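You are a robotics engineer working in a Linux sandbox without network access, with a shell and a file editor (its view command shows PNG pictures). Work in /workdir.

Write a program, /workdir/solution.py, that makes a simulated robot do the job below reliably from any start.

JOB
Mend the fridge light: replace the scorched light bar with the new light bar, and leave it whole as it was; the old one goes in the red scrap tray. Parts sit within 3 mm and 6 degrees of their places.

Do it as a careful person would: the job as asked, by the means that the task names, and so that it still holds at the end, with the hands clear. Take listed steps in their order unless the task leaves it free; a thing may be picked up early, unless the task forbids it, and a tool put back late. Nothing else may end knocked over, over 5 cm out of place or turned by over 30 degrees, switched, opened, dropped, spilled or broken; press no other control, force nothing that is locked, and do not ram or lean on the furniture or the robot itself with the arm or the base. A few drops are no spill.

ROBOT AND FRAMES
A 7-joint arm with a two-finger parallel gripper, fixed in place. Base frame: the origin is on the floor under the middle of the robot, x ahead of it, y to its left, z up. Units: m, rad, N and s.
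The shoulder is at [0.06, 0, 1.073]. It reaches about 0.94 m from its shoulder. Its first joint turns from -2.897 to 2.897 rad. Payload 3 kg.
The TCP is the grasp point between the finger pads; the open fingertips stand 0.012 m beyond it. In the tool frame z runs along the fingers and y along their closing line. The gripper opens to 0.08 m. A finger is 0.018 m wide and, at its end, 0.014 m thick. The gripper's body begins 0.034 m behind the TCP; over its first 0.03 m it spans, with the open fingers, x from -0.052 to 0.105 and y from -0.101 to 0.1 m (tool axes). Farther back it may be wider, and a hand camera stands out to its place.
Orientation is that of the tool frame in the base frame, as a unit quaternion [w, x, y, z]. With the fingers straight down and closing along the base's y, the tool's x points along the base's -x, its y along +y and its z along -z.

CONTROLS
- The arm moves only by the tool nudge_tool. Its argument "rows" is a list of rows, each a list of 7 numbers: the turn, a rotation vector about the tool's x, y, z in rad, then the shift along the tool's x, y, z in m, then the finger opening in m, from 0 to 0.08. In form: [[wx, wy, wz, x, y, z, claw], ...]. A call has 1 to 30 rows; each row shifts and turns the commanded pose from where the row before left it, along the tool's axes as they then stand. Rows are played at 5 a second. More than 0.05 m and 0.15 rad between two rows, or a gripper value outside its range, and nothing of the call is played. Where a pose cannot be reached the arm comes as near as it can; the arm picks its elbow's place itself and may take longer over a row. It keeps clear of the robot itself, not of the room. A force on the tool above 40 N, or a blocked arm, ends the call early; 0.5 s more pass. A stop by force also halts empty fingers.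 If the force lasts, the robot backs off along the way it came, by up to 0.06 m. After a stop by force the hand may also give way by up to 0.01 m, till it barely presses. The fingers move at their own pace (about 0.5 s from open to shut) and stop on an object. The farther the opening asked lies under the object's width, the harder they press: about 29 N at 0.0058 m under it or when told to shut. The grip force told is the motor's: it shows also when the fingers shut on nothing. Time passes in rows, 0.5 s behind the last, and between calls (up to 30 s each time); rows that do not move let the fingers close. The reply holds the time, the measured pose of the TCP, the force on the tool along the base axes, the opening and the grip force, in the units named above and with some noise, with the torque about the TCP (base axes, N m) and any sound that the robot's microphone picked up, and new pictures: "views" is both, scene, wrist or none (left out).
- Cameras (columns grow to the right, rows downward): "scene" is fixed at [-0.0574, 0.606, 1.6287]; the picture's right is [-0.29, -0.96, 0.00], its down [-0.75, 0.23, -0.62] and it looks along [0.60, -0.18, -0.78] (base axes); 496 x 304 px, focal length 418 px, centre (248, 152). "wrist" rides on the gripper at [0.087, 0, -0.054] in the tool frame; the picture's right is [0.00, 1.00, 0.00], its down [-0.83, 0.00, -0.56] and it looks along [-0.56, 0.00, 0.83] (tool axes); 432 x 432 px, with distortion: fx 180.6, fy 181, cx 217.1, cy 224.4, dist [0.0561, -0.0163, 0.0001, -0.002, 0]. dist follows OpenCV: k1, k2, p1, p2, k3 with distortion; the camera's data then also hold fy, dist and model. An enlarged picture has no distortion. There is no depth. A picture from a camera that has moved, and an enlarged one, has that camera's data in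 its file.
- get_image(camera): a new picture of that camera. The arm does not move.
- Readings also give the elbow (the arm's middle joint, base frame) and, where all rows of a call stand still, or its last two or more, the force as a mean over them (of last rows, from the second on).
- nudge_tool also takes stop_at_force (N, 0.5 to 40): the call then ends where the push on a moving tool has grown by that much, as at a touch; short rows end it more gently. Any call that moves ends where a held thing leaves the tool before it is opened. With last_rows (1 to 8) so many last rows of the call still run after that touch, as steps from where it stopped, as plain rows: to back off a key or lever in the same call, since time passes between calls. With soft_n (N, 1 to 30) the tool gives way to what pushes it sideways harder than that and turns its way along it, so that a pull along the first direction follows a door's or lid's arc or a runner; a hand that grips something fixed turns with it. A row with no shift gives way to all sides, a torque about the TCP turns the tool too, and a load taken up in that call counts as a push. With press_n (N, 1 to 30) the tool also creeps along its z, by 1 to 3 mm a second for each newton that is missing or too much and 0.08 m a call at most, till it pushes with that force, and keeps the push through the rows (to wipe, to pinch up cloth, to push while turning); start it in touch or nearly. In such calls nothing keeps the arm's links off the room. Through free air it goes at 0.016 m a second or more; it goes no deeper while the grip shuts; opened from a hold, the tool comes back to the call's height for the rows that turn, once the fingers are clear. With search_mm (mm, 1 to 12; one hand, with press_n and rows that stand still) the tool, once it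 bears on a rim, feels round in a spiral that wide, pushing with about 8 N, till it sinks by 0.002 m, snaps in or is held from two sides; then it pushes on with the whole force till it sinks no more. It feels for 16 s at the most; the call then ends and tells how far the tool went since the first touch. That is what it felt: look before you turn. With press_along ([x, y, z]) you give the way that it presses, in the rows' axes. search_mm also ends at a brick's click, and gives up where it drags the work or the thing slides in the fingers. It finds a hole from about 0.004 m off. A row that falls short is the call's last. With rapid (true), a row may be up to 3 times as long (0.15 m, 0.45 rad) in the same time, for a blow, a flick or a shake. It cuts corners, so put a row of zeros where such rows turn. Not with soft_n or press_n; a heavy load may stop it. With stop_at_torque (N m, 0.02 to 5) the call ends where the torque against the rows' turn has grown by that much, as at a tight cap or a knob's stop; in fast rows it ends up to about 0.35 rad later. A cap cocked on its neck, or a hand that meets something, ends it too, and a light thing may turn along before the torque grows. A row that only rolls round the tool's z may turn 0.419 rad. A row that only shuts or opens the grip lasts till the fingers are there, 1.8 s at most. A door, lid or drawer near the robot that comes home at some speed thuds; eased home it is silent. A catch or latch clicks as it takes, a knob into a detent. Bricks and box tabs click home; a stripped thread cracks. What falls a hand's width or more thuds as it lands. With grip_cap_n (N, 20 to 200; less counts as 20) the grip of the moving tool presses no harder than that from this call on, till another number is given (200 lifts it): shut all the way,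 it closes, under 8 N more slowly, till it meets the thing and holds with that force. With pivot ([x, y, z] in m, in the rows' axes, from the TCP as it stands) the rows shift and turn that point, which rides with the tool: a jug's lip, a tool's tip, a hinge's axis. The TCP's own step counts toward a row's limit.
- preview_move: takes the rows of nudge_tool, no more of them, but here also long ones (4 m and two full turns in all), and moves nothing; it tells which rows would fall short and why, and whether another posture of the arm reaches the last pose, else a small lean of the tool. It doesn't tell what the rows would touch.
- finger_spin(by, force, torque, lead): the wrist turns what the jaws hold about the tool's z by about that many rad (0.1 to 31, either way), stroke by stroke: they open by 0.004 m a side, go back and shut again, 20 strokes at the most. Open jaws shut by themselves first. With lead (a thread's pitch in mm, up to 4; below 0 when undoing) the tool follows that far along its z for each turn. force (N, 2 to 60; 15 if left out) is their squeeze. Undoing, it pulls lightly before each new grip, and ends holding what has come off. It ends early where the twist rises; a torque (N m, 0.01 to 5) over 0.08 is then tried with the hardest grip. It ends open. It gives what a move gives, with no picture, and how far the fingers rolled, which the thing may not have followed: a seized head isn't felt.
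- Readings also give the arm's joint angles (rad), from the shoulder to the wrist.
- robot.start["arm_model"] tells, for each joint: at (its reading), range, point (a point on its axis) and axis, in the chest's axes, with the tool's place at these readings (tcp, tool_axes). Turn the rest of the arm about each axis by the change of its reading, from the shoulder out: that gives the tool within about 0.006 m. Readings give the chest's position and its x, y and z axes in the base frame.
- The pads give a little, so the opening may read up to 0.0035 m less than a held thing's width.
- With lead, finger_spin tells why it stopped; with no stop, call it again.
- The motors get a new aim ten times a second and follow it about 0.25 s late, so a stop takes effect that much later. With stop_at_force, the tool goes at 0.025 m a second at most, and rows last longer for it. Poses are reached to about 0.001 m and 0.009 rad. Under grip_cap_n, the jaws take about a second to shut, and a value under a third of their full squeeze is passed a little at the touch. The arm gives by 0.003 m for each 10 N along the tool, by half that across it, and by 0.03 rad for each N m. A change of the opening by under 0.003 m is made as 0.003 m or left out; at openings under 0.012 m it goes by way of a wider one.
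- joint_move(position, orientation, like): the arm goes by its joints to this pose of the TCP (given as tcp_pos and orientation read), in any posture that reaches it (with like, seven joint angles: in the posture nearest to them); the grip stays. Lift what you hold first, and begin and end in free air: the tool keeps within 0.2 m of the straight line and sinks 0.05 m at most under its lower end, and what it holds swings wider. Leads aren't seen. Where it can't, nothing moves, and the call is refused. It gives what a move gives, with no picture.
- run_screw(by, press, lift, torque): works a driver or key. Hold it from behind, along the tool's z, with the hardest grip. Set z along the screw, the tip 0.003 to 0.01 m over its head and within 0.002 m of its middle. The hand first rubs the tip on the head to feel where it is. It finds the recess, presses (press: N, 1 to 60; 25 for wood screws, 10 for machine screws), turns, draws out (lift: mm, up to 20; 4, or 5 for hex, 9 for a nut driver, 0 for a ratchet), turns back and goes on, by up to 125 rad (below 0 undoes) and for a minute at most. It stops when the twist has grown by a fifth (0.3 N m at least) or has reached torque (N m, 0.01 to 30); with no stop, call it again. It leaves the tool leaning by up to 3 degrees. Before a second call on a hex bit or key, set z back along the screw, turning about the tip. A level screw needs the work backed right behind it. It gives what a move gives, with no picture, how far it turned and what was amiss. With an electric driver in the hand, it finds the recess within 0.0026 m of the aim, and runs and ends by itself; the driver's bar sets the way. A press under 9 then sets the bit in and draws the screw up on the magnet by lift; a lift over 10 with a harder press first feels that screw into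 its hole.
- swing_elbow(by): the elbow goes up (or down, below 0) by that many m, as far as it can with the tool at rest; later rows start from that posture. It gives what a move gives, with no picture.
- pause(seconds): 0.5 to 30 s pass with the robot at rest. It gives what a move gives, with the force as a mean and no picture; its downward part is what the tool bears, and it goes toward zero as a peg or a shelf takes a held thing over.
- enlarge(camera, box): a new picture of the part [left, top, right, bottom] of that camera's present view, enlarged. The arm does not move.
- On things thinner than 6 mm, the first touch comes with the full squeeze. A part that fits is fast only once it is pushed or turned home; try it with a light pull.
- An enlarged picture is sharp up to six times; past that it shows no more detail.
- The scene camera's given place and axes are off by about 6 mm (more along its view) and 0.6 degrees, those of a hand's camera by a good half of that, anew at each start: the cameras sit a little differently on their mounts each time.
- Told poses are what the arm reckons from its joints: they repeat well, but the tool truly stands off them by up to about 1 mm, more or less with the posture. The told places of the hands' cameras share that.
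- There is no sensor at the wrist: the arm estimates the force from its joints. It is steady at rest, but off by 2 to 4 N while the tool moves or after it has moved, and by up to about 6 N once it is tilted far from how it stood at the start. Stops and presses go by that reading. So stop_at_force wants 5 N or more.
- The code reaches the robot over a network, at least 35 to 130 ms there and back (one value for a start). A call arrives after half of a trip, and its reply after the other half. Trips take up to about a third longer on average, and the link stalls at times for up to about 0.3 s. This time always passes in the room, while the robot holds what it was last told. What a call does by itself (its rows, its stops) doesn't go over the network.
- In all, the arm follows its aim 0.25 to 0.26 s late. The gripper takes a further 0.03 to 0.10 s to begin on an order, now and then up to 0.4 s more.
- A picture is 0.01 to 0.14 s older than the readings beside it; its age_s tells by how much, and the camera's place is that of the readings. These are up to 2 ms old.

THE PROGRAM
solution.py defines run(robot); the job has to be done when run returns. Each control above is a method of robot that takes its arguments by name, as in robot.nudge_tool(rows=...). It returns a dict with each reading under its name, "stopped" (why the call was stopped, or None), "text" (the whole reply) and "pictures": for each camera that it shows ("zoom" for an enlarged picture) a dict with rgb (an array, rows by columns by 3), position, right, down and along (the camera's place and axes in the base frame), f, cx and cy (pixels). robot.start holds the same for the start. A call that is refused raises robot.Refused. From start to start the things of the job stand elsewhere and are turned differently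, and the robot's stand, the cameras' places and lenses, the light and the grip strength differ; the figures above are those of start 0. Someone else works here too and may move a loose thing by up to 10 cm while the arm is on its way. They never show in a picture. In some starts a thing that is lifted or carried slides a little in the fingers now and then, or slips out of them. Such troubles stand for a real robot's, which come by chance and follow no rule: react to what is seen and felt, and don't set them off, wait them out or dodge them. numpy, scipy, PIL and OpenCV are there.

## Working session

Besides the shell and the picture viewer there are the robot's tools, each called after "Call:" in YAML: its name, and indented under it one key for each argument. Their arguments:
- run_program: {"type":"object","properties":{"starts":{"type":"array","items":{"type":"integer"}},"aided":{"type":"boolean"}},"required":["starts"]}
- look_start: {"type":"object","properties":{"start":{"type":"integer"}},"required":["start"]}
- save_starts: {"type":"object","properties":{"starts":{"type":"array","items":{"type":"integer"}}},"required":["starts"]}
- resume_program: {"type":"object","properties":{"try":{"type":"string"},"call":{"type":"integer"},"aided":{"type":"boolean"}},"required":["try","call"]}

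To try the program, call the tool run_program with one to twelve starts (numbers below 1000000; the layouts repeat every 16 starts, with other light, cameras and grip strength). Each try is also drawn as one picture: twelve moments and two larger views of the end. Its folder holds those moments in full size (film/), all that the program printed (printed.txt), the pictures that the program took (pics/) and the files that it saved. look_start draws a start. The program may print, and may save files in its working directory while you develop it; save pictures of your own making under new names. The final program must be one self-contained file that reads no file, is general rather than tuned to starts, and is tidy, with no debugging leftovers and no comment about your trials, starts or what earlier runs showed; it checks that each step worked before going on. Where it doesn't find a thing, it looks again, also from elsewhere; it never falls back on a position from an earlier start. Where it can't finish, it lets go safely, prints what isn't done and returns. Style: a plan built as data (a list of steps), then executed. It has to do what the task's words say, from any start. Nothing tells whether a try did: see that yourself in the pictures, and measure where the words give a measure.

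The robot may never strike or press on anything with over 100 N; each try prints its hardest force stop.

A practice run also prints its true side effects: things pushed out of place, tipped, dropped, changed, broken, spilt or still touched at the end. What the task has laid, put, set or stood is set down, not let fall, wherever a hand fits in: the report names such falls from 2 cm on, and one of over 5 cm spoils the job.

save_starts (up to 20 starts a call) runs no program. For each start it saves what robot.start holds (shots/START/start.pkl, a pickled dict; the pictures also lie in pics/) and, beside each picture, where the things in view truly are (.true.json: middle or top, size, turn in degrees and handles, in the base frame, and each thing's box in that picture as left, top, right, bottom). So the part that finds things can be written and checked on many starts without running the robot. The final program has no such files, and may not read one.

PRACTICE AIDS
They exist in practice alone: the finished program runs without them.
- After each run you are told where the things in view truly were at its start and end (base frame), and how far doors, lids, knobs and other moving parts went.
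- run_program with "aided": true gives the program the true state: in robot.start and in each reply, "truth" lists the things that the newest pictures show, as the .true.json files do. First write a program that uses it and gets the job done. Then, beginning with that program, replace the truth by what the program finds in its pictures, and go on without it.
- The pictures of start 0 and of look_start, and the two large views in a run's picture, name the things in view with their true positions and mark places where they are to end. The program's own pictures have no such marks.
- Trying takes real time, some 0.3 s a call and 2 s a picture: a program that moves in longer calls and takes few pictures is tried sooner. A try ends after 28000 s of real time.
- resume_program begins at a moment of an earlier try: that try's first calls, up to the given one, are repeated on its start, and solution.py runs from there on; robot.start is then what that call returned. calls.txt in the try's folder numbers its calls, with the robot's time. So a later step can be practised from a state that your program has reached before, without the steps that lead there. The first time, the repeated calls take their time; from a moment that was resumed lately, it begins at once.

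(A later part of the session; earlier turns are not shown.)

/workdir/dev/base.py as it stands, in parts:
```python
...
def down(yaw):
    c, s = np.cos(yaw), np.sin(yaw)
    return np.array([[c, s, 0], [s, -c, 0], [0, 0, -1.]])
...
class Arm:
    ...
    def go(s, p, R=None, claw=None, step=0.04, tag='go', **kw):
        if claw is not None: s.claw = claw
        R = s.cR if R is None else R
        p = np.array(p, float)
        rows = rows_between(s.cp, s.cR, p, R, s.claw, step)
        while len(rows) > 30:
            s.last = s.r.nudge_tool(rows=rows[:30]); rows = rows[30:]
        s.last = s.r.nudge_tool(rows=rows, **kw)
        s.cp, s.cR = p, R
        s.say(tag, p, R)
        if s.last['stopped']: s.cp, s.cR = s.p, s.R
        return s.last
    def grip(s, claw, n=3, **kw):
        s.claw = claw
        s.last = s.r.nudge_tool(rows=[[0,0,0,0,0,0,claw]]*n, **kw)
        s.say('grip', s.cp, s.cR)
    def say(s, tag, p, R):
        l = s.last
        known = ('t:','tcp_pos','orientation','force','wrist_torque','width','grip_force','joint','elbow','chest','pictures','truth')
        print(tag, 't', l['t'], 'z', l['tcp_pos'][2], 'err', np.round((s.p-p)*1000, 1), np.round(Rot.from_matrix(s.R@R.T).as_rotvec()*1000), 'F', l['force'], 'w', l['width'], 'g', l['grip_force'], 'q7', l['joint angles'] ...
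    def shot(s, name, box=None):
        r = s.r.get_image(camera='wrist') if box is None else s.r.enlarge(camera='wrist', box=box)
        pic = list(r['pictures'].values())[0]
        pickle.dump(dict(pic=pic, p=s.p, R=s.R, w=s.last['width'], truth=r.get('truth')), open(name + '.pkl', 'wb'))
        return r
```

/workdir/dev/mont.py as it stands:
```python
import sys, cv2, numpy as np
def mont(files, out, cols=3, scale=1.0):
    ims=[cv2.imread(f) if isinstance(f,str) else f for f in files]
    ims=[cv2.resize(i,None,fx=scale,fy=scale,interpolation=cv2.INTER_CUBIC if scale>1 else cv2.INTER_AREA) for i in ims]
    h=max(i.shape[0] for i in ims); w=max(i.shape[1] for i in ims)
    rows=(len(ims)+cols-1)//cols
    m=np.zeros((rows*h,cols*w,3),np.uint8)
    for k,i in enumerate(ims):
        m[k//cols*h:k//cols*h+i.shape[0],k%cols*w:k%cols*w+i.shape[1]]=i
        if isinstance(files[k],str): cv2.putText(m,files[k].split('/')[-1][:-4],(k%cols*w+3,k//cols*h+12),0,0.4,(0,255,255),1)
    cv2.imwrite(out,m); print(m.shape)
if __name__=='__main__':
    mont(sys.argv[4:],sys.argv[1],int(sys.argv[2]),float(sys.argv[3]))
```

View /workdir/pics/m1.png

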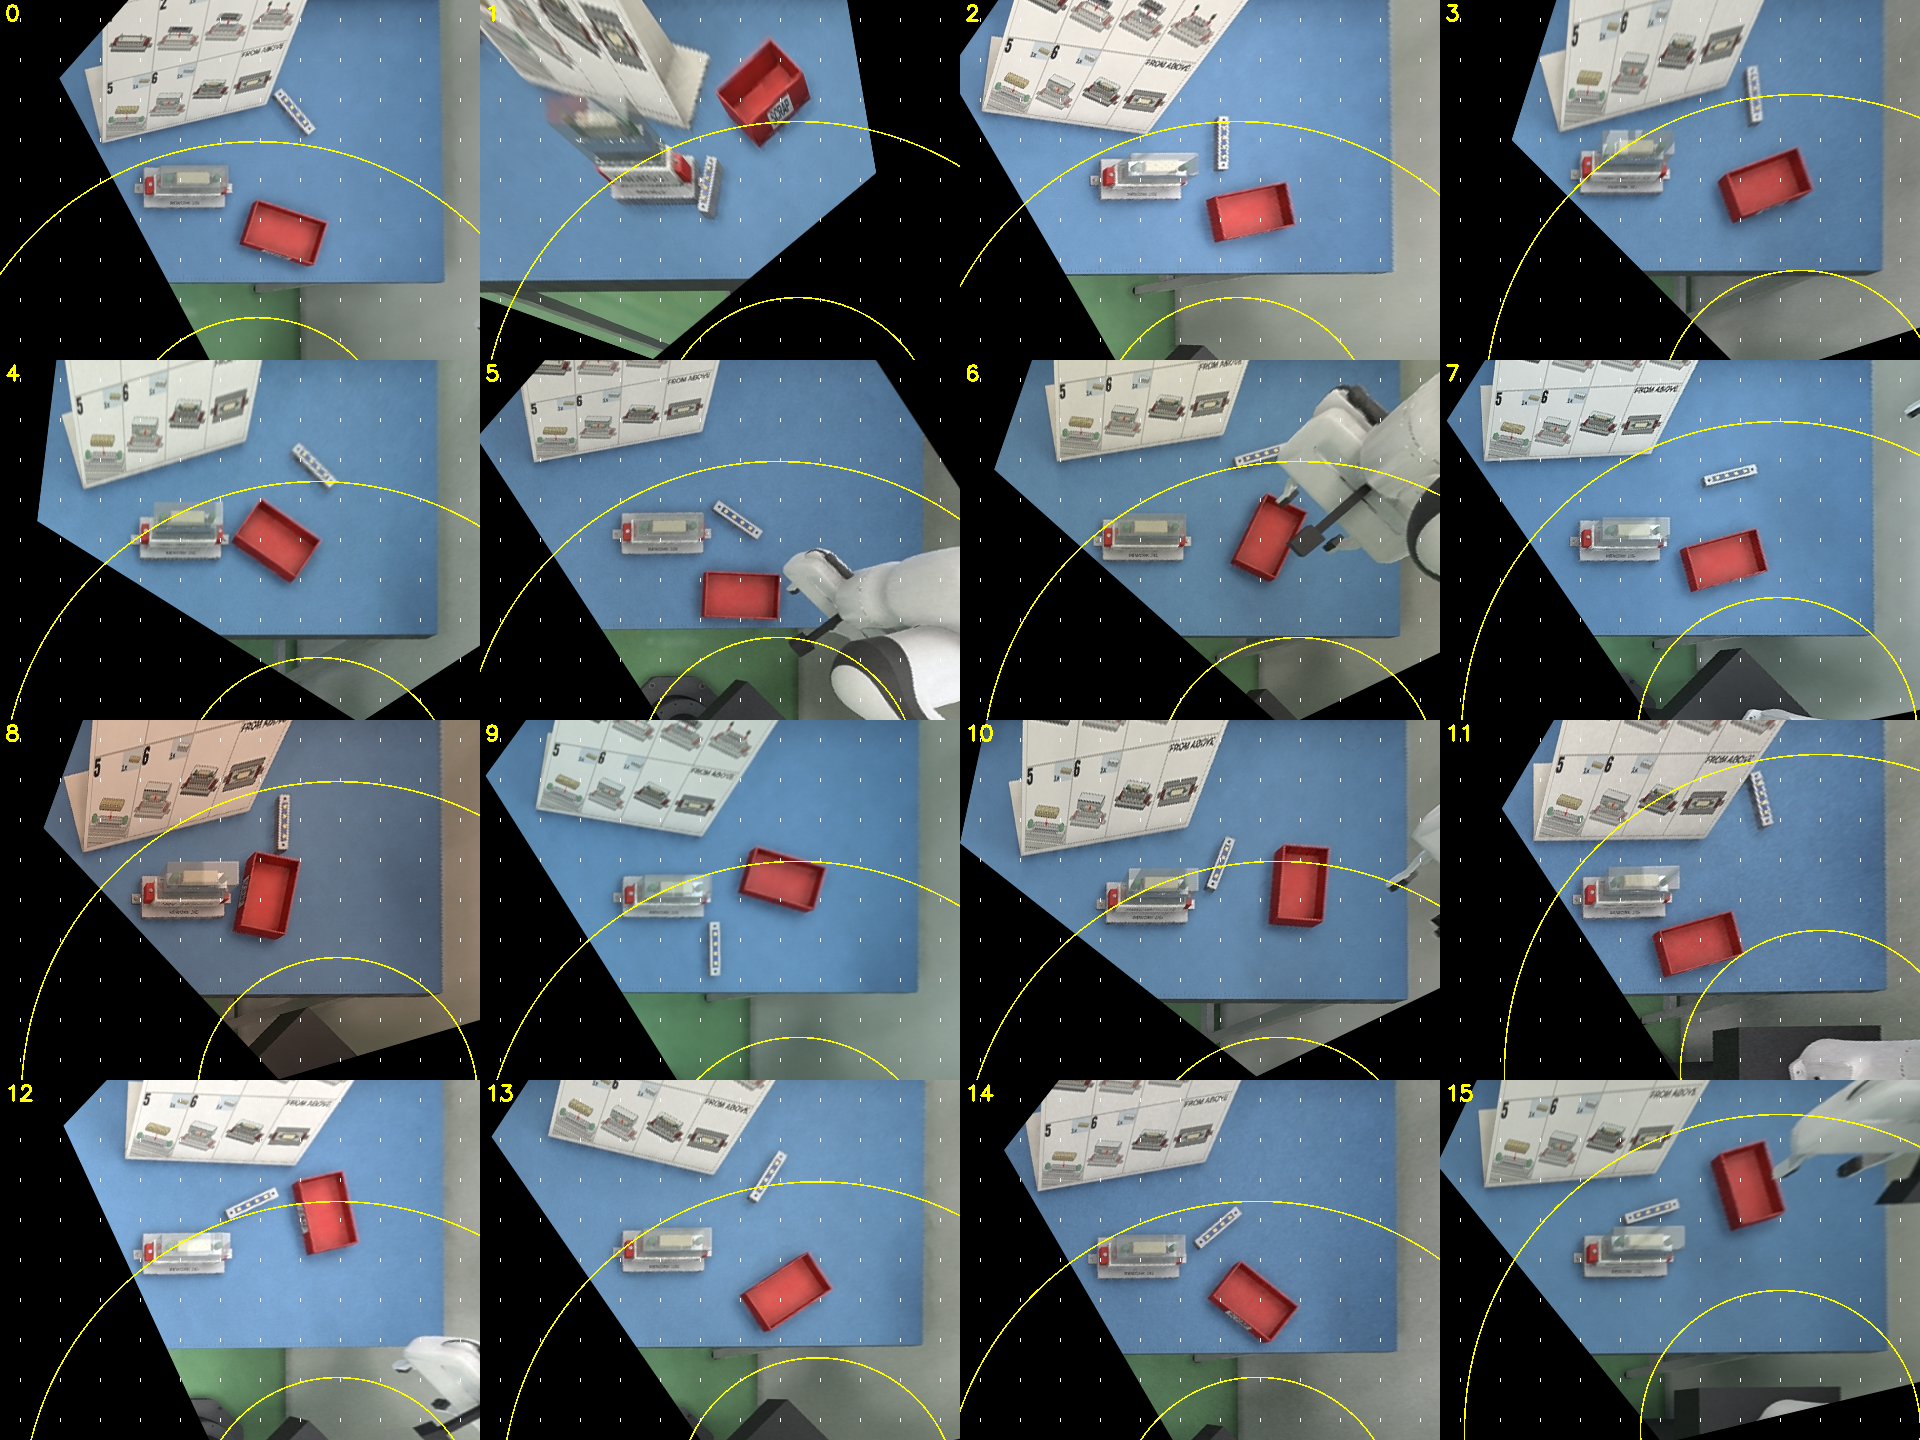

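```bash
cd /workdir; cat > dev/pk.py <<'EOF'
import sys, pickle, cv2
sys.path.insert(0,'/workdir/dev')
from mont import mont
ims=[]
for f in sys.argv[4:]:
    d=pickle.load(open(f,'rb')); im=d['pic']['rgb'][:,:,::-1].copy()
    cv2.putText(im,f.split('/')[-1][:-4],(3,12),0,0.4,(0,255,255),1); ims.append(im)
mont(ims,sys.argv[1],int(sys.argv[2]),float(sys.argv[3]))
EOF
cd runs/004_start3; python3 ../../dev/pk.py ../../pics/m1.png 4 1.1 cover_grip.pkl cover_held.pkl clip1_grip.pkl clip1_held.pkl refl_grip.pkl refl_held.pkl s4_a.pkl s4_b.pkl bar_grip.pkl bar_held.pkl s5_a.pkl s5_b.pkl
```

```text
(1425, 1900, 3)
```

View /workdir/pics/m1.png

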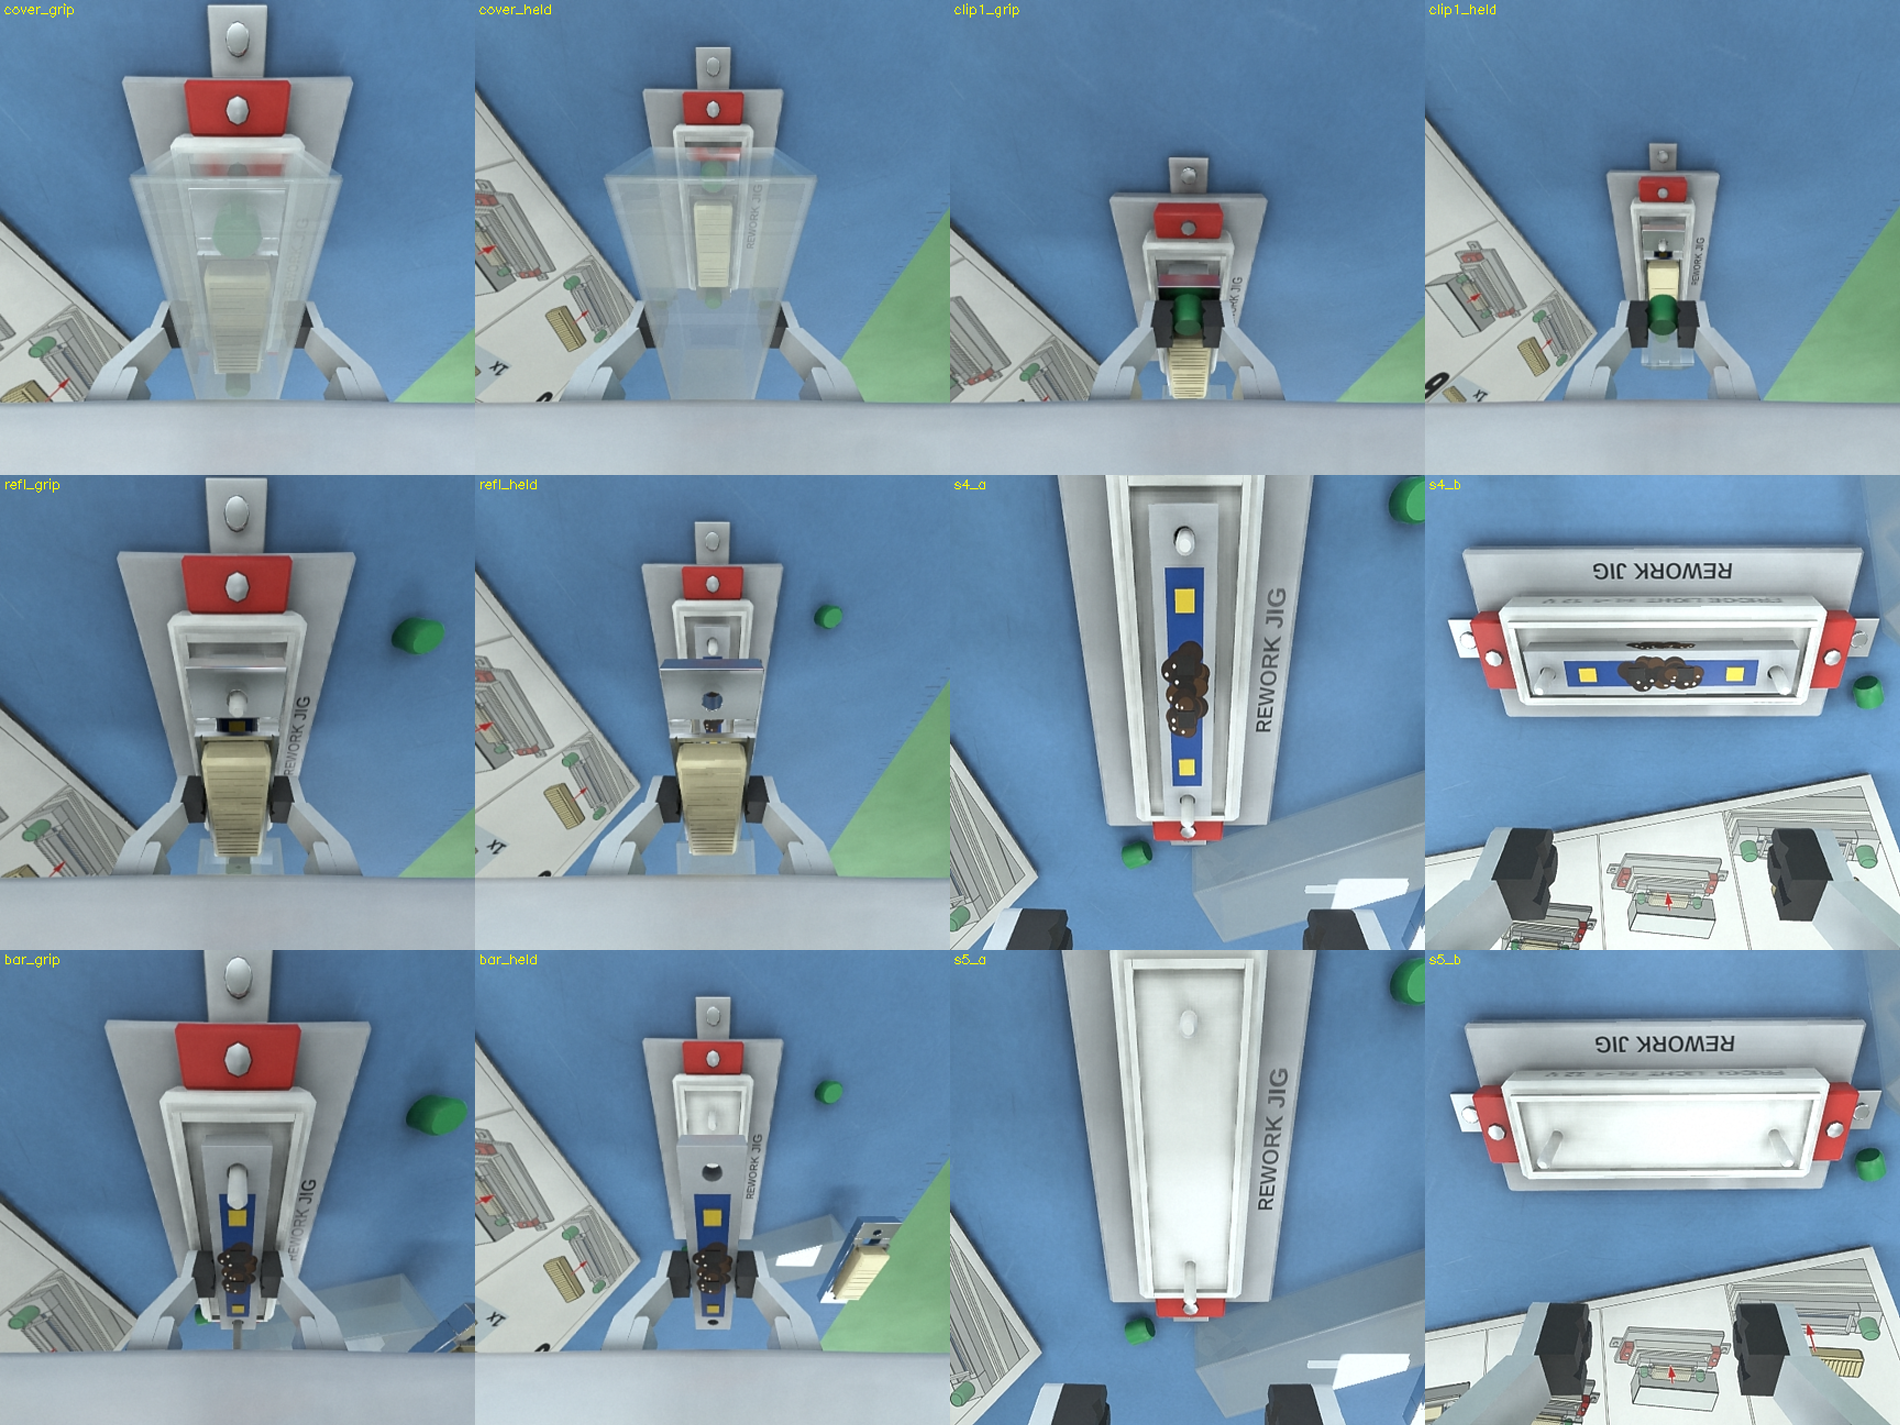

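```bash
cd /workdir; python3 - <<'EOF'
s=open('dev/base.py').read()
s=s.replace("if s.last['stopped']: s.cp, s.cR = s.p, s.R","if s.last['stopped'] or 'out of reach' in s.last['text']: s.cp, s.cR = s.p, s.R\n        if 'out of reach' in s.last['text'] or 'its limit' in (s.last['stopped'] or ''): raise SystemError('abort')")
s=s.replace("'pictures','truth')","'pictures','truth','stopped in','stops so far','mean force')").replace("l['stopped'] or ''","(l['stopped'] or '')[:50]")
s+='''    def zoom(s, name, pts, margin=6):
        q = (np.array(pts) - s.p) @ s.R - [0.087, 0, -0.054]
        x, y, z = q[:,1], q @ [-0.8274, 0, -0.5616], q @ [-0.5616, 0, 0.8274]
        x, y = x/z, y/z; r2 = x*x+y*y; k = 1+0.0561*r2-0.0163*r2*r2
        px, py = 217.1+180.6*x*k, 224.4+181*y*k
        h = max(np.ptp(px), np.ptp(py))/2+margin; h = min(max(h, 36), 215)
        cx, cy = np.clip([(px.min()+px.max())/2, (py.min()+py.max())/2], h, 432-h)
        return s.shot(name, [int(cx-h), int(cy-h), int(cx-h)+int(2*h), int(cy-h)+int(2*h)])
'''
open('dev/base.py','w').write(s)
EOF
cat dev/base.py > solution.py; cat >> solution.py <<'EOF'

def run(robot):
    a = Arm(robot)
    T = {t['name']: t for t in robot.start['truth']}
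    c = np.array(T['light cover']['centre']); yaw = np.radians(T['light cover']['yaw'])
    u = np.array([np.cos(yaw), np.sin(yaw), 0]); v = np.array([-u[1], u[0], 0])
    def P(du, dv, z): return np.array([*(c + du*u + dv*v)[:2], z])
    def box(du, dv, L, W, z0, z1): return [P(du+i*L/2, dv+j*W/2, z) for i in (-1,1) for j in (-1,1) for z in (z0,z1)]
    R = down(yaw)
    jig = box(0,0,0.25,0.09,0.74,0.78)
    def survey(name, pts):
        a.go(P(-0.02,0,0.88), R); a.zoom(name+'_a', pts)
        a.go(P(0,0.0,0.86), down(yaw-np.pi/2)); a.zoom(name+'_b', pts)
        a.zoom(name+'_c', box(0.056,0,0.06,0.05,0.77,0.81))
        a.go(P(0,0,0.88), R)
    def move(name, du, zg, opening, dest, dz, size):
        a.go(P(du,0,0.87), R, claw=opening)
        a.go(P(du,0,zg), step=0.02, stop_at_force=10)
        a.grip(0.0, n=5, grip_cap_n=40)
        a.zoom(name+'_grip', box(du,0,size[0],size[1],zg-dz+0.74-zg+dz+dz,0.74+dz+size[2]))
        for h in (0.003,0.006,0.009,0.02):
            a.go(P(du,0,zg+h), tag='pull')
        a.go(P(du,0,0.87), step=0.02)
        a.go(P(*dest,0.87))
        z0 = 0.87-zg+dz+0.74
        a.zoom(name+'_held', box(*dest,size[0],size[1],z0,z0+size[2]))
        a.go(P(*dest,zg-dz+0.01), step=0.03)
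        a.go(P(*dest,zg-dz-0.008), step=0.002, stop_at_force=6, tag='set')
        a.grip(opening)
        pts = box(*dest,size[0]+0.02,size[1]+0.02,0.74,0.74+size[2])
        a.go(P(*dest,0.82), R); a.zoom(name+'_laid_a', pts)
        a.go(P(*dest,0.84), down(yaw-np.pi/2)); a.zoom(name+'_laid_b', pts)
        a.go(P(*dest,0.84), down(yaw-np.pi/4)); a.zoom(name+'_laid_c', pts)
        a.go(P(*dest,0.88), R)
    a.go(P(0,0,0.97), R)
    k = 0
    for du, dv, z, h, tilt in ((0,0,0.97,0,0),(0,0,0.88,0,0),(0,0,0.88,-60,0),(0,0,0.88,-120,0),(0,0,0.88,60,0),(0,0,0.88,120,0),(0,0,0.97,120,0),(0.05,-0.05,0.88,0,0),(-0.06,0.03,0.88,0,0),(0,0,0.88,-90,20),(0,0,0.88,-90,-20),(0,0,0.88,0,20),(0,0,0.88,0,-20)):
        a.go(P(du,dv,z), down(yaw+np.radians(h)) @ Rot.from_rotvec([0,np.radians(tilt),0]).as_matrix())
        a.zoom('cal%02d'%k, jig); k += 1
    a.go(P(0.33,0.02,0.88), R)
    a.shot('fing_full'); a.shot('fing_all', [0,0,432,432]); a.shot('fing_both', [100,190,332,422]); a.shot('fing_l', [95,270,170,345]); a.shot('fing_r', [265,270,340,345])
    a.grip(0.02); a.shot('fing_20', [160,250,272,362])
    move('cover', 0, 0.806, 0.075, (0.33,0.02), 0.034, (0.154,0.05,0.042))
    survey('s1', box(0,0,0.16,0.05,0.77,0.81))
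    move('diffuser', 0, 0.812, 0.05, (-0.2,-0.15), 0.056, (0.076,0.026,0.013))
    survey('s2', box(0,0,0.16,0.05,0.77,0.81))
    move('clip1', 0.056, 0.8095, 0.04, (-0.11,-0.14), 0.056, (0.016,0.016,0.015))
    move('clip2', -0.056, 0.8095, 0.04, (-0.11,-0.19), 0.056, (0.016,0.016,0.015))
    survey('s3', box(0,0,0.16,0.05,0.77,0.81))
    move('refl', 0, 0.7995, 0.06, (0.0,-0.16), 0.046, (0.136,0.034,0.013))
    survey('s4', box(0,0,0.16,0.05,0.77,0.81))
    move('bar', 0, 0.7885, 0.036, (0.38,-0.1), 0.034, (0.132,0.024,0.012))
    survey('s5', box(0,0,0.16,0.05,0.77,0.81))
    b = np.array(T['new light bar']['centre']); by = np.radians(T['new light bar']['yaw'])
    pts = [b + down(by) @ [i*0.07, j*0.02, 0] for i in (-1,1) for j in (-1,1)]
    a.go([b[0],b[1],0.88], down(by)); a.go([b[0],b[1],0.82]); a.zoom('new_a', pts)
    a.go([b[0],b[1],0.84], down(by-np.pi/2)); a.zoom('new_b', pts)
    a.go([b[0],b[1],0.9], down(by))
EOF
```

```text
(no output)
```

Call:
run_program:
  starts: [5]
  aided: true

```text
start 5: the program ran to its end; ended at 249 s after 197 calls; force stops 0; side effects: none; picture: runs/005_start5/film.png
truly, at the start (base frame, m): new light bar middle [0.424, 0.517, 0.746], turned -80.0 degrees; reflector middle [0.272, 0.626, 0.792], turned -45.0 degrees; diffuser middle [0.272, 0.626, 0.802], turned -45.0 degrees; push clip middle [0.233, 0.665, 0.804], turned -45.0 degrees; push clip middle [0.312, 0.586, 0.804], turned -45.0 degrees; light cover middle [0.272, 0.626, 0.795], turned -45.0 degrees; scorched light bar middle [0.272, 0.626, 0.78], turned -45.0 degrees; red scrap tray top [0.296, 0.381, 0.744], turned -48.0 degrees; scrap tray middle [0.296, 0.381, 0.752], turned -48.0 degrees
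truly, at the end (base frame, m): new light bar middle [0.424, 0.517, 0.746], turned -80.0 degrees; reflector middle [0.159, 0.513, 0.746], turned -45.0 degrees; diffuser middle [0.024, 0.661, 0.746], turned -45.0 degrees; push clip middle [0.06, 0.569, 0.747], turned -45.0 degrees; push clip middle [0.095, 0.605, 0.747], turned -46.0 degrees; light cover middle [0.52, 0.407, 0.761], turned -45.0 degrees; scorched light bar middle [0.47, 0.286, 0.746], turned -45.0 degrees; red scrap tray top [0.296, 0.381, 0.744], turned -48.0 degrees; scrap tray middle [0.296, 0.381, 0.752], turned -48.0 degrees; leaflet middle [0.404, 0.932, 0.873], turned -35.0 degrees
1  
go t 203.2 z 0.8797 err [ 0.3 -1.2 -0.3] [ 4. -2.  6.] F [0.8, -1.6, -0.6] w 0.0601 g 0.0 q7 -1.058  
go t 204.4 z 0.8699 err [ 0.1 -1.1 -0.1] [ 4. -2.  4.] F [1.6, -1.2, 1.6] w 0.0362 g 0.0 q7 -1.054  
go t 208.2 z 0.7896 err [-0.4 -0.6  1.1] [ 4. -2.  4.] F [0.7, -1.7, 3.8] w 0.0362 g 0.7 q7 -1.033  
grip t 210.0 z 0.7896 err [ 0.1 -0.5  1.1] [ 2. -1.  4.] F [1.9, -1.6, 3.6] w 0.0232 g 35.7 q7 -1.035  
pull t 210.8 z 0.7911 err [-0.1 -0.6 -0.4] [ 4. -2.  4.] F [0.4, -1.5, -1.1] w 0.0232 g 36.0 q7 -1.035  
pull t 211.6 z 0.7944 err [ 0.1 -0.9 -0.1] [ 4. -2.  4.] F [0.4, -1.4, -1.1] w 0.0232 g 36.1 q7 -1.035  
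pull t 212.4 z 0.7968 err [ 0.  -0.8 -0.7] [ 4. -2.  4.] F [0.8, -1.9, -1.9] w 0.0232 g 36.1 q7 -1.035  
pull t 213.2 z 0.8079 err [ 0.3 -1.  -0.6] [ 4. -2.  4.] F [0.0, -0.6, -2.3] w 0.0232 g 36.3 q7 -1.035  
go t 214.5 z 0.8704 err [-0.5 -1.1  0.4] [ 4. -2.  4.] F [1.4, -1.4, -2.5] w 0.0232 g 35.6 q7 -1.042  
go t 217.1 z 0.8677 err [-0.4 -1.6 -2.3] [ 4.  0. -0.] F [0.4, -0.6, -0.3] w 0.0232 g 35.6 q7 -1.744  
go t 218.5 z 0.763 err [-0.4 -0.2 -1.5] [ 6. -2. -3.] F [-0.6, -2.4, 0.2] w 0.0232 g 35.7 q7 -1.752  
set t 220.5 z 0.7554 err [-0.2 -0.5  8.9] [ 4. -2. -3.] F [0.1, -1.0, 0.7] w 0.0232 g 35.8 q7 -1.749 stopped in row 7: the force on the tool changed by 
grip t 221.8 z 0.7553 err [ 0.   0.  -0.1] [-0. -0.  3.] F [0.0, -1.1, 0.6] w 0.0363 g 0.1 q7 -1.751  
go t 222.8 z 0.8199 err [-0.4 -0.6 -0.1] [ 6. -2. -0.] F [-1.0, -0.9, 0.6] w 0.0363 g 0.2 q7 -1.742  
go t 226.0 z 0.8394 err [-0.2 -0.4 -0.6] [-1.  2.  0.] F [1.5, -1.2, -1.3] w 0.0363 g 0.1 q7 -0.304  
go t 228.0 z 0.8398 err [-0.2 -0.4 -0.2] [3. 0. 6.] F [1.0, -0.6, 0.4] w 0.0363 g 0.0 q7 -1.025  
go t 230.1 z 0.8794 err [-0.4 -0.3 -0.6] [0. 0. 6.] F [0.5, -0.4, 0.8] w 0.0363 g 0.1 q7 -1.754  
go t 232.9 z 0.88 err [-1.7 -0.6  0. ] [-2.  1.  1.] F [0.4, -1.0, -0.5] w 0.0363 g 0.0 q7 -1.025  
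go t 236.1 z 0.8604 err [-1.1 -0.8  0.4] [ 1. -2.  0.] F [-0.7, -0.1, 0.9] w 0.0363 g 0.2 q7 0.384  
go t 239.4 z 0.8804 err [-1.2 -0.7  0.4] [-1. -2.  4.] F [1.7, -0.6, 0.3] w 0.0363 g 0.1 q7 -1.052  
go t 241.0 z 0.8798 err [-1.4 -0.1 -0.2] [ 1. 10. -2.] F [0.3, -1.2, 0.6] w 0.0363 g 0.1 q7 -0.81  
go t 242.0 z 0.8204 err [-0.7  0.5  0.4] [-0.  6.  2.] F [1.4, -1.3, 0.0] w 0.0363 g 0.1 q7 -0.81  
go t 245.2 z 0.8389 err [-1.4 -0.4 -1.1] [ 2.  4. -2.] F [0.9, -0.7, -0.8] w 0.0363 g 0.0 q7 0.599  
go t 248.6 z 0.8991 err [-0.5  0.1 -0.9] [-0.  3.  5.] F [-0.4, 0.7, 0.5] w 0.0363 g 0.1 q7 -0.829
```

```bash
cd /workdir/runs/005_start5; grep -E "^(grip|pull|set)" printed.txt | cut -c1-125 | sed 's/stopped in.*/STOP/' | awk '{$2="";print}' | head -44; python3 ../../dev/pk.py ../../pics/m1.png 4 1.1 s1_[abc].pkl s2_a.pkl s2_[bc].pkl s3_[abc].pkl s5_[abc].pkl
```

```text
grip  41.1 z 0.8797 err [-0.5 -0.1 -0.3] [-2. 1. -0.] F [-0.2, -2.5, 0.6] w 0.0206 g 0.1 q7 -1.578
grip  48.5 z 0.8056 err [-0.2 0.4 -0.4] [-2. 1. -0.] F [0.2, -0.9, -0.9] w 0.0503 g 36.1 q7 -1.005
pull  49.3 z 0.8056 err [-0.2 0.4 -3.4] [-3. 3. -0.] F [0.8, 1.3, -7.3] w 0.0503 g 35.8 q7 -1.005
pull  50.1 z 0.8056 err [-0.2 0.4 -6.4] [-3. 3. -0.] F [1.5, 3.4, -14.7] w 0.0503 g 36.5 q7 -1.005
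pull  50.8 z 0.8144 err [-0.1 0.2 -0.6] [-3. 3. -0.] F [1.2, -1.5, -1.0] w 0.0503 g 36.1 q7 -1.007 ['heard: pop']
pull  51.8 z 0.8256 err [-0.1 0.5 -0.4] [-3. 3. -0.] F [0.9, -1.0, -0.4] w 0.0503 g 35.3 q7 -1.009
set  58.8 z 0.7713 err [0. 0.5 7.3] [-2. 1. -0.] F [-0.7, -2.0, 0.3] w 0.0504 g 36.1 q7 -1.55 STOP
grip  60.2 z 0.7711 err [-0.3 -0.4 -0.2] [0. 0. 0.] F [-0.5, -1.3, -0.4] w 0.0755 g 0.2 q7 -1.55
grip  82.9 z 0.8118 err [-0.2 -0.3 -0.2] [ 2. -5. -0.] F [1.0, -1.6, -0.1] w 0.025 g 36.6 q7 -0.988
pull  83.8 z 0.8141 err [-0.3 -0.5 -0.9] [ 2. -5. -0.] F [0.0, -1.3, -0.7] w 0.025 g 36.1 q7 -0.988
pull  84.5 z 0.8174 err [-0.2 -0.5 -0.6] [ 2. -5. -0.] F [-0.8, -1.0, -1.4] w 0.025 g 35.8 q7 -0.99
pull  85.3 z 0.8204 err [-0.3 -0.6 -0.6] [ 2. -5. -0.] F [-0.6, -1.1, -0.3] w 0.025 g 36.0 q7 -0.99
pull  86.1 z 0.8311 err [-0.3 -1.8 -0.9] [ 0. -4. -0.] F [-0.2, -1.2, 0.5] w 0.025 g 36.0 q7 -0.991
set  92.7 z 0.7559 err [-0.6 -0.6 7.9] [ 2. -1. -0.] F [-0.5, -1.2, 0.2] w 0.025 g 36.3 q7 -0.565 STOP
grip  94.0 z 0.7559 err [0. 0. 0.] [0. 0. 0.] F [-0.4, -1.2, -0.1] w 0.0501 g 0.0 q7 -0.565
grip  116.5 z 0.8086 err [-0.1 0.1 -0.9] [1. 2. 4.] F [-0.6, -3.9, 1.9] w 0.0151 g 35.7 q7 -1.082
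pull  117.3 z 0.8086 err [ 0. 0.2 -3.9] [1. 2. 4.] F [-0.2, -3.2, -5.7] w 0.0151 g 36.2 q7 -1.082
pull  118.1 z 0.8086 err [ 0. 0.2 -6.9] [-3. 3. 4.] F [0.3, -2.4, -14.4] w 0.0151 g 36.0 q7 -1.082
pull  118.9 z 0.8182 err [ 0.3 1. -0.3] [1. 2. 4.] F [-0.3, -1.4, 0.1] w 0.0151 g 36.1 q7 -1.084 ['heard: pop']
pull  119.6 z 0.8288 err [ 0.1 0.9 -0.7] [1. 2. 4.] F [0.3, -0.8, 0.1] w 0.0151 g 35.9 q7 -1.086
set  126.2 z 0.7524 err [-0. 1.1 6.9] [1. 2. 4.] F [-1.6, -2.1, 1.3] w 0.0151 g 36.0 q7 -0.679 STOP
grip  127.6 z 0.7524 err [0.1 0. 0. ] [0. 0. 0.] F [-1.2, -1.8, 1.1] w 0.0402 g 0.0 q7 -0.679
grip  142.1 z 0.8095 err [ 0.2 -0.4 0. ] [ 1. -3. -0.] F [1.7, 0.4, 1.2] w 0.0151 g 36.2 q7 -0.922
pull  143.0 z 0.8095 err [ 0.2 -0.3 -3. ] [-1. -2. -0.] F [1.4, 1.8, -4.3] w 0.0151 g 35.7 q7 -0.922
pull  143.7 z 0.8155 err [ 0.2 -0.6 0. ] [-2. -4. -0.] F [-0.4, -1.8, -1.1] w 0.0151 g 35.6 q7 -0.923 ['heard: pop']
pull  144.5 z 0.8179 err [ 0.4 -0.6 -0.6] [-1. -2. -0.] F [-1.1, -1.3, -1.2] w 0.0151 g 35.8 q7 -0.923
pull  145.3 z 0.8289 err [-0.4 -0.8 -0.6] [-1. -2. -0.] F [-0.2, -1.1, 0.1] w 0.0151 g 35.9 q7 -0.937
set  151.9 z 0.7531 err [ 0.3 -0.6 7.6] [-1. -2. -0.] F [0.6, -2.2, 0.4] w 0.0151 g 35.7 q7 -0.597 STOP
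grip  153.2 z 0.7531 err [0. 0. 0.] [0. 0. 0.] F [0.6, -2.0, 0.0] w 0.0402 g 0.1 q7 -0.597
grip  175.9 z 0.7992 err [-0.1 0.7 -0.3] [-3. -3. 4.] F [0.4, -1.0, 0.1] w 0.0331 g 35.6 q7 -1.012
pull  176.8 z 0.8015 err [-0.2 0.5 -1. ] [-4. -0. 4.] F [0.4, -1.1, -0.9] w 0.0331 g 35.0 q7 -1.012
pull  177.5 z 0.8047 err [-0.2 0.5 -0.8] [-4. -0. 4.] F [0.4, -0.3, -1.8] w 0.0331 g 35.9 q7 -1.014
pull  178.3 z 0.8081 err [-0.4 0.4 -0.4] [-4. -0. 4.] F [0.8, -0.2, -1.5] w 0.0331 g 36.1 q7 -1.014
pull  179.1 z 0.8184 err [-0.2 0.1 -1.1] [-4. -0. 4.] F [0.6, -1.0, -0.6] w 0.0331 g 35.5 q7 -1.016
set  185.3 z 0.7532 err [0.3 0.4 7.7] [-4. -0. 4.] F [1.0, -1.0, 2.2] w 0.0331 g 36.0 q7 -0.824 STOP
grip  186.7 z 0.7532 err [0. 0. 0.] [0. 0. 0.] F [0.8, -1.1, 1.6] w 0.0601 g 0.0 q7 -0.824
grip  210.0 z 0.7896 err [ 0.1 -0.5 1.1] [ 2. -1. 4.] F [1.9, -1.6, 3.6] w 0.0232 g 35.7 q7 -1.035
pull  210.8 z 0.7911 err [-0.1 -0.6 -0.4] [ 4. -2. 4.] F [0.4, -1.5, -1.1] w 0.0232 g 36.0 q7 -1.035
pull  211.6 z 0.7944 err [ 0.1 -0.9 -0.1] [ 4. -2. 4.] F [0.4, -1.4, -1.1] w 0.0232 g 36.1 q7 -1.035
pull  212.4 z 0.7968 err [ 0. -0.8 -0.7] [ 4. -2. 4.] F [0.8, -1.9, -1.9] w 0.0232 g 36.1 q7 -1.035
pull  213.2 z 0.8079 err [ 0.3 -1. -0.6] [ 4. -2. 4.] F [0.0, -0.6, -2.3] w 0.0232 g 36.3 q7 -1.035
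set  220.5 z 0.7554 err [-0.2 -0.5 8.9] [ 4. -2. -3.] F [0.1, -1.0, 0.7] w 0.0232 g 35.8 q7 -1.749 STOP
grip  221.8 z 0.7553 err [ 0. 0. -0.1] [-0. -0. 3.] F [0.0, -1.1, 0.6] w 0.0363 g 0.1 q7 -1.751
(1425, 1900, 3)
```

View /workdir/pics/m1.png

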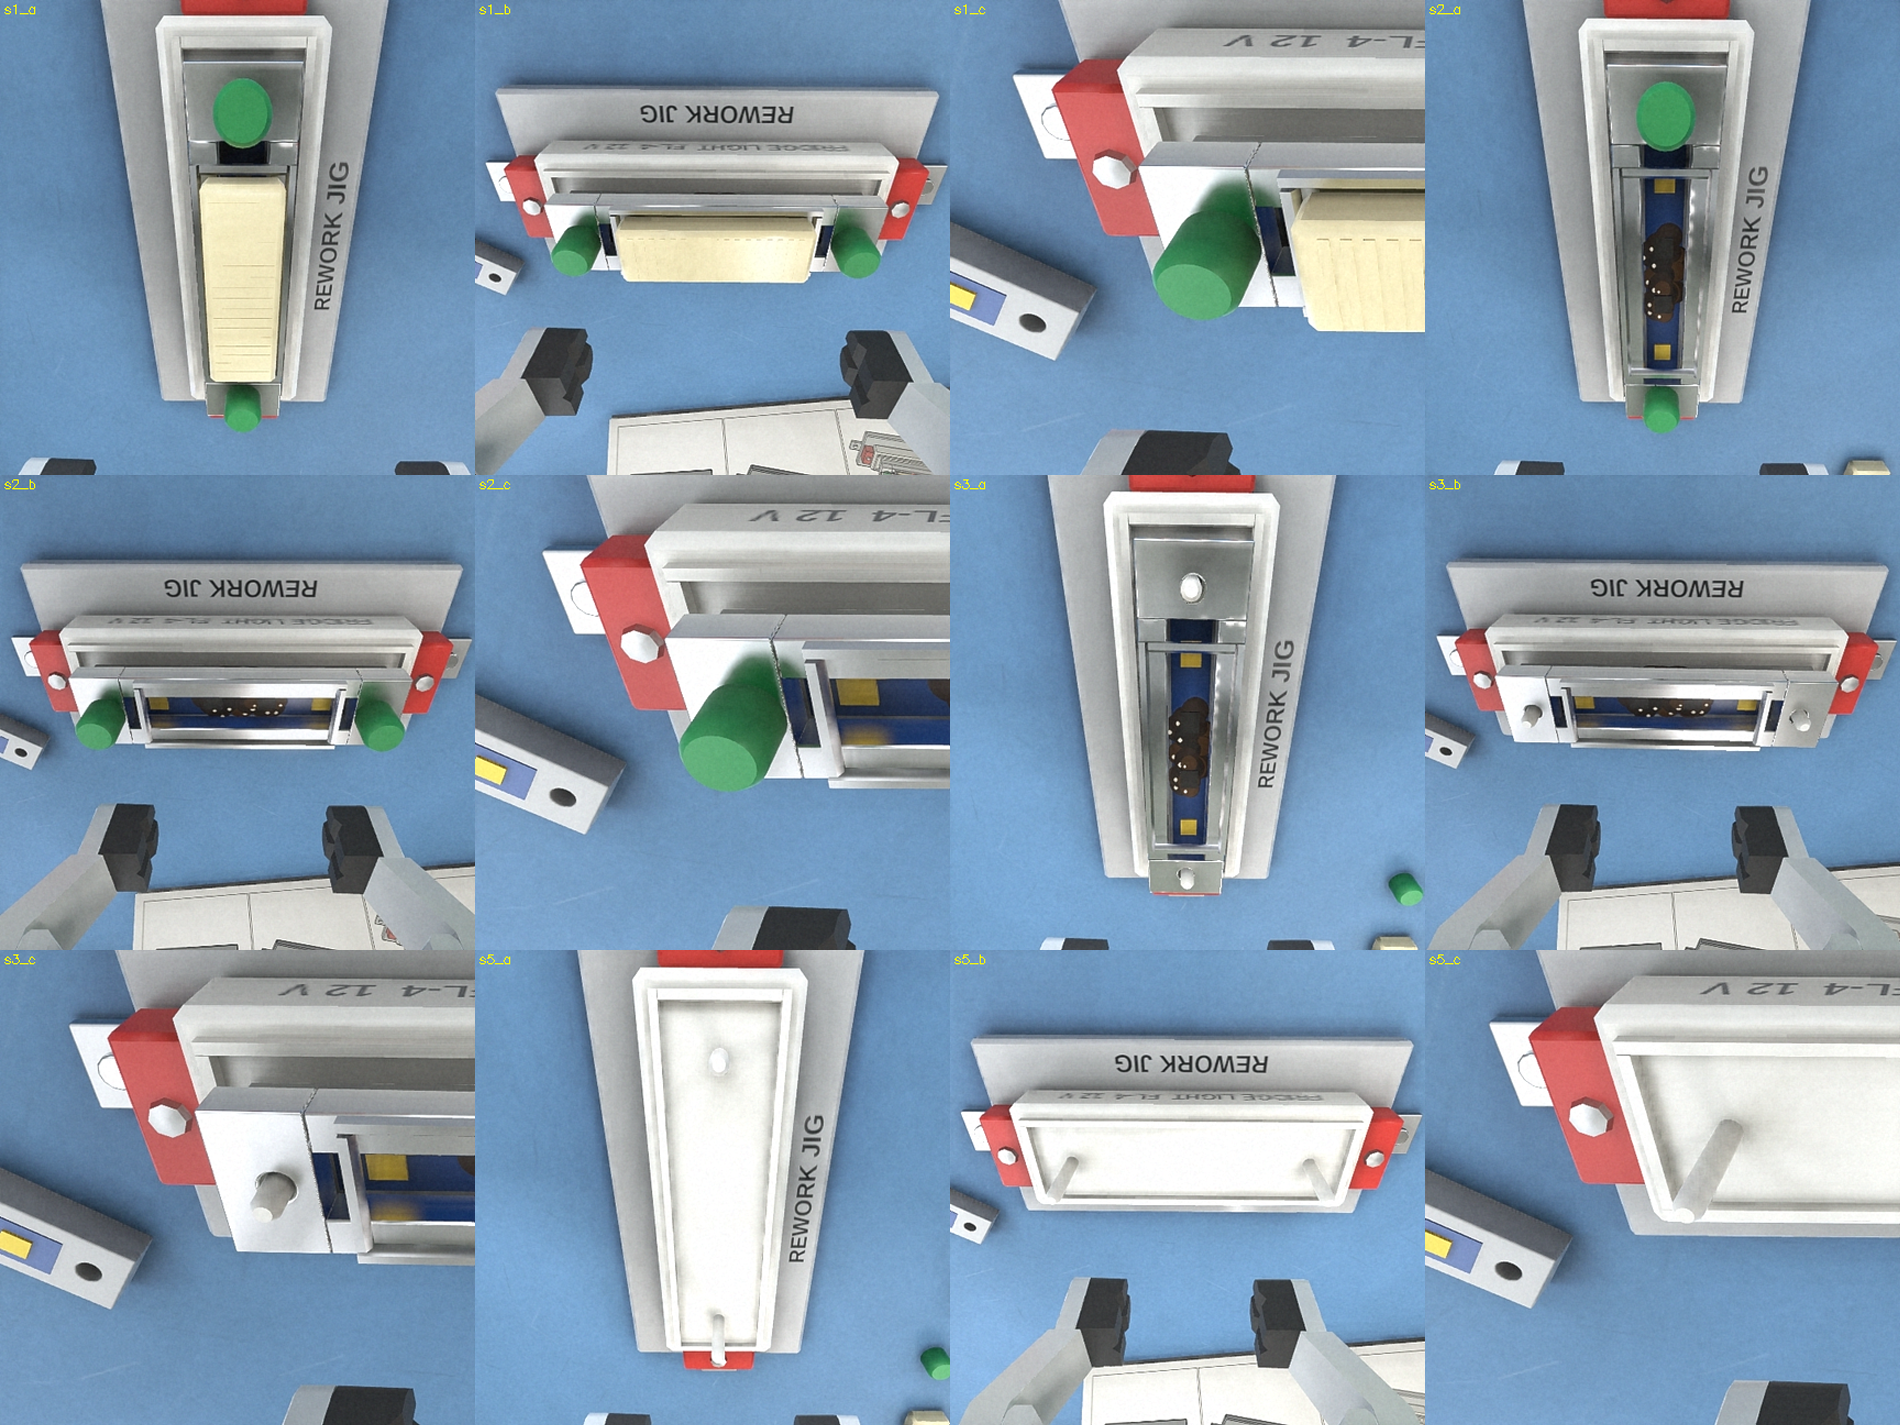

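```bash
cd /workdir/runs/005_start5; python3 ../../dev/pk.py ../../pics/m1.png 5 0.9 cover_held.pkl cover_laid_[ab].pkl diffuser_held.pkl diffuser_laid_a.pkl clip1_held.pkl clip1_laid_a.pkl refl_held.pkl refl_laid_[ab].pkl bar_held.pkl new_[ab].pkl fing_both.pkl fing_l.pkl cal0[0-3].pkl cal09.pkl
```

```text
(1556, 1945, 3)
```

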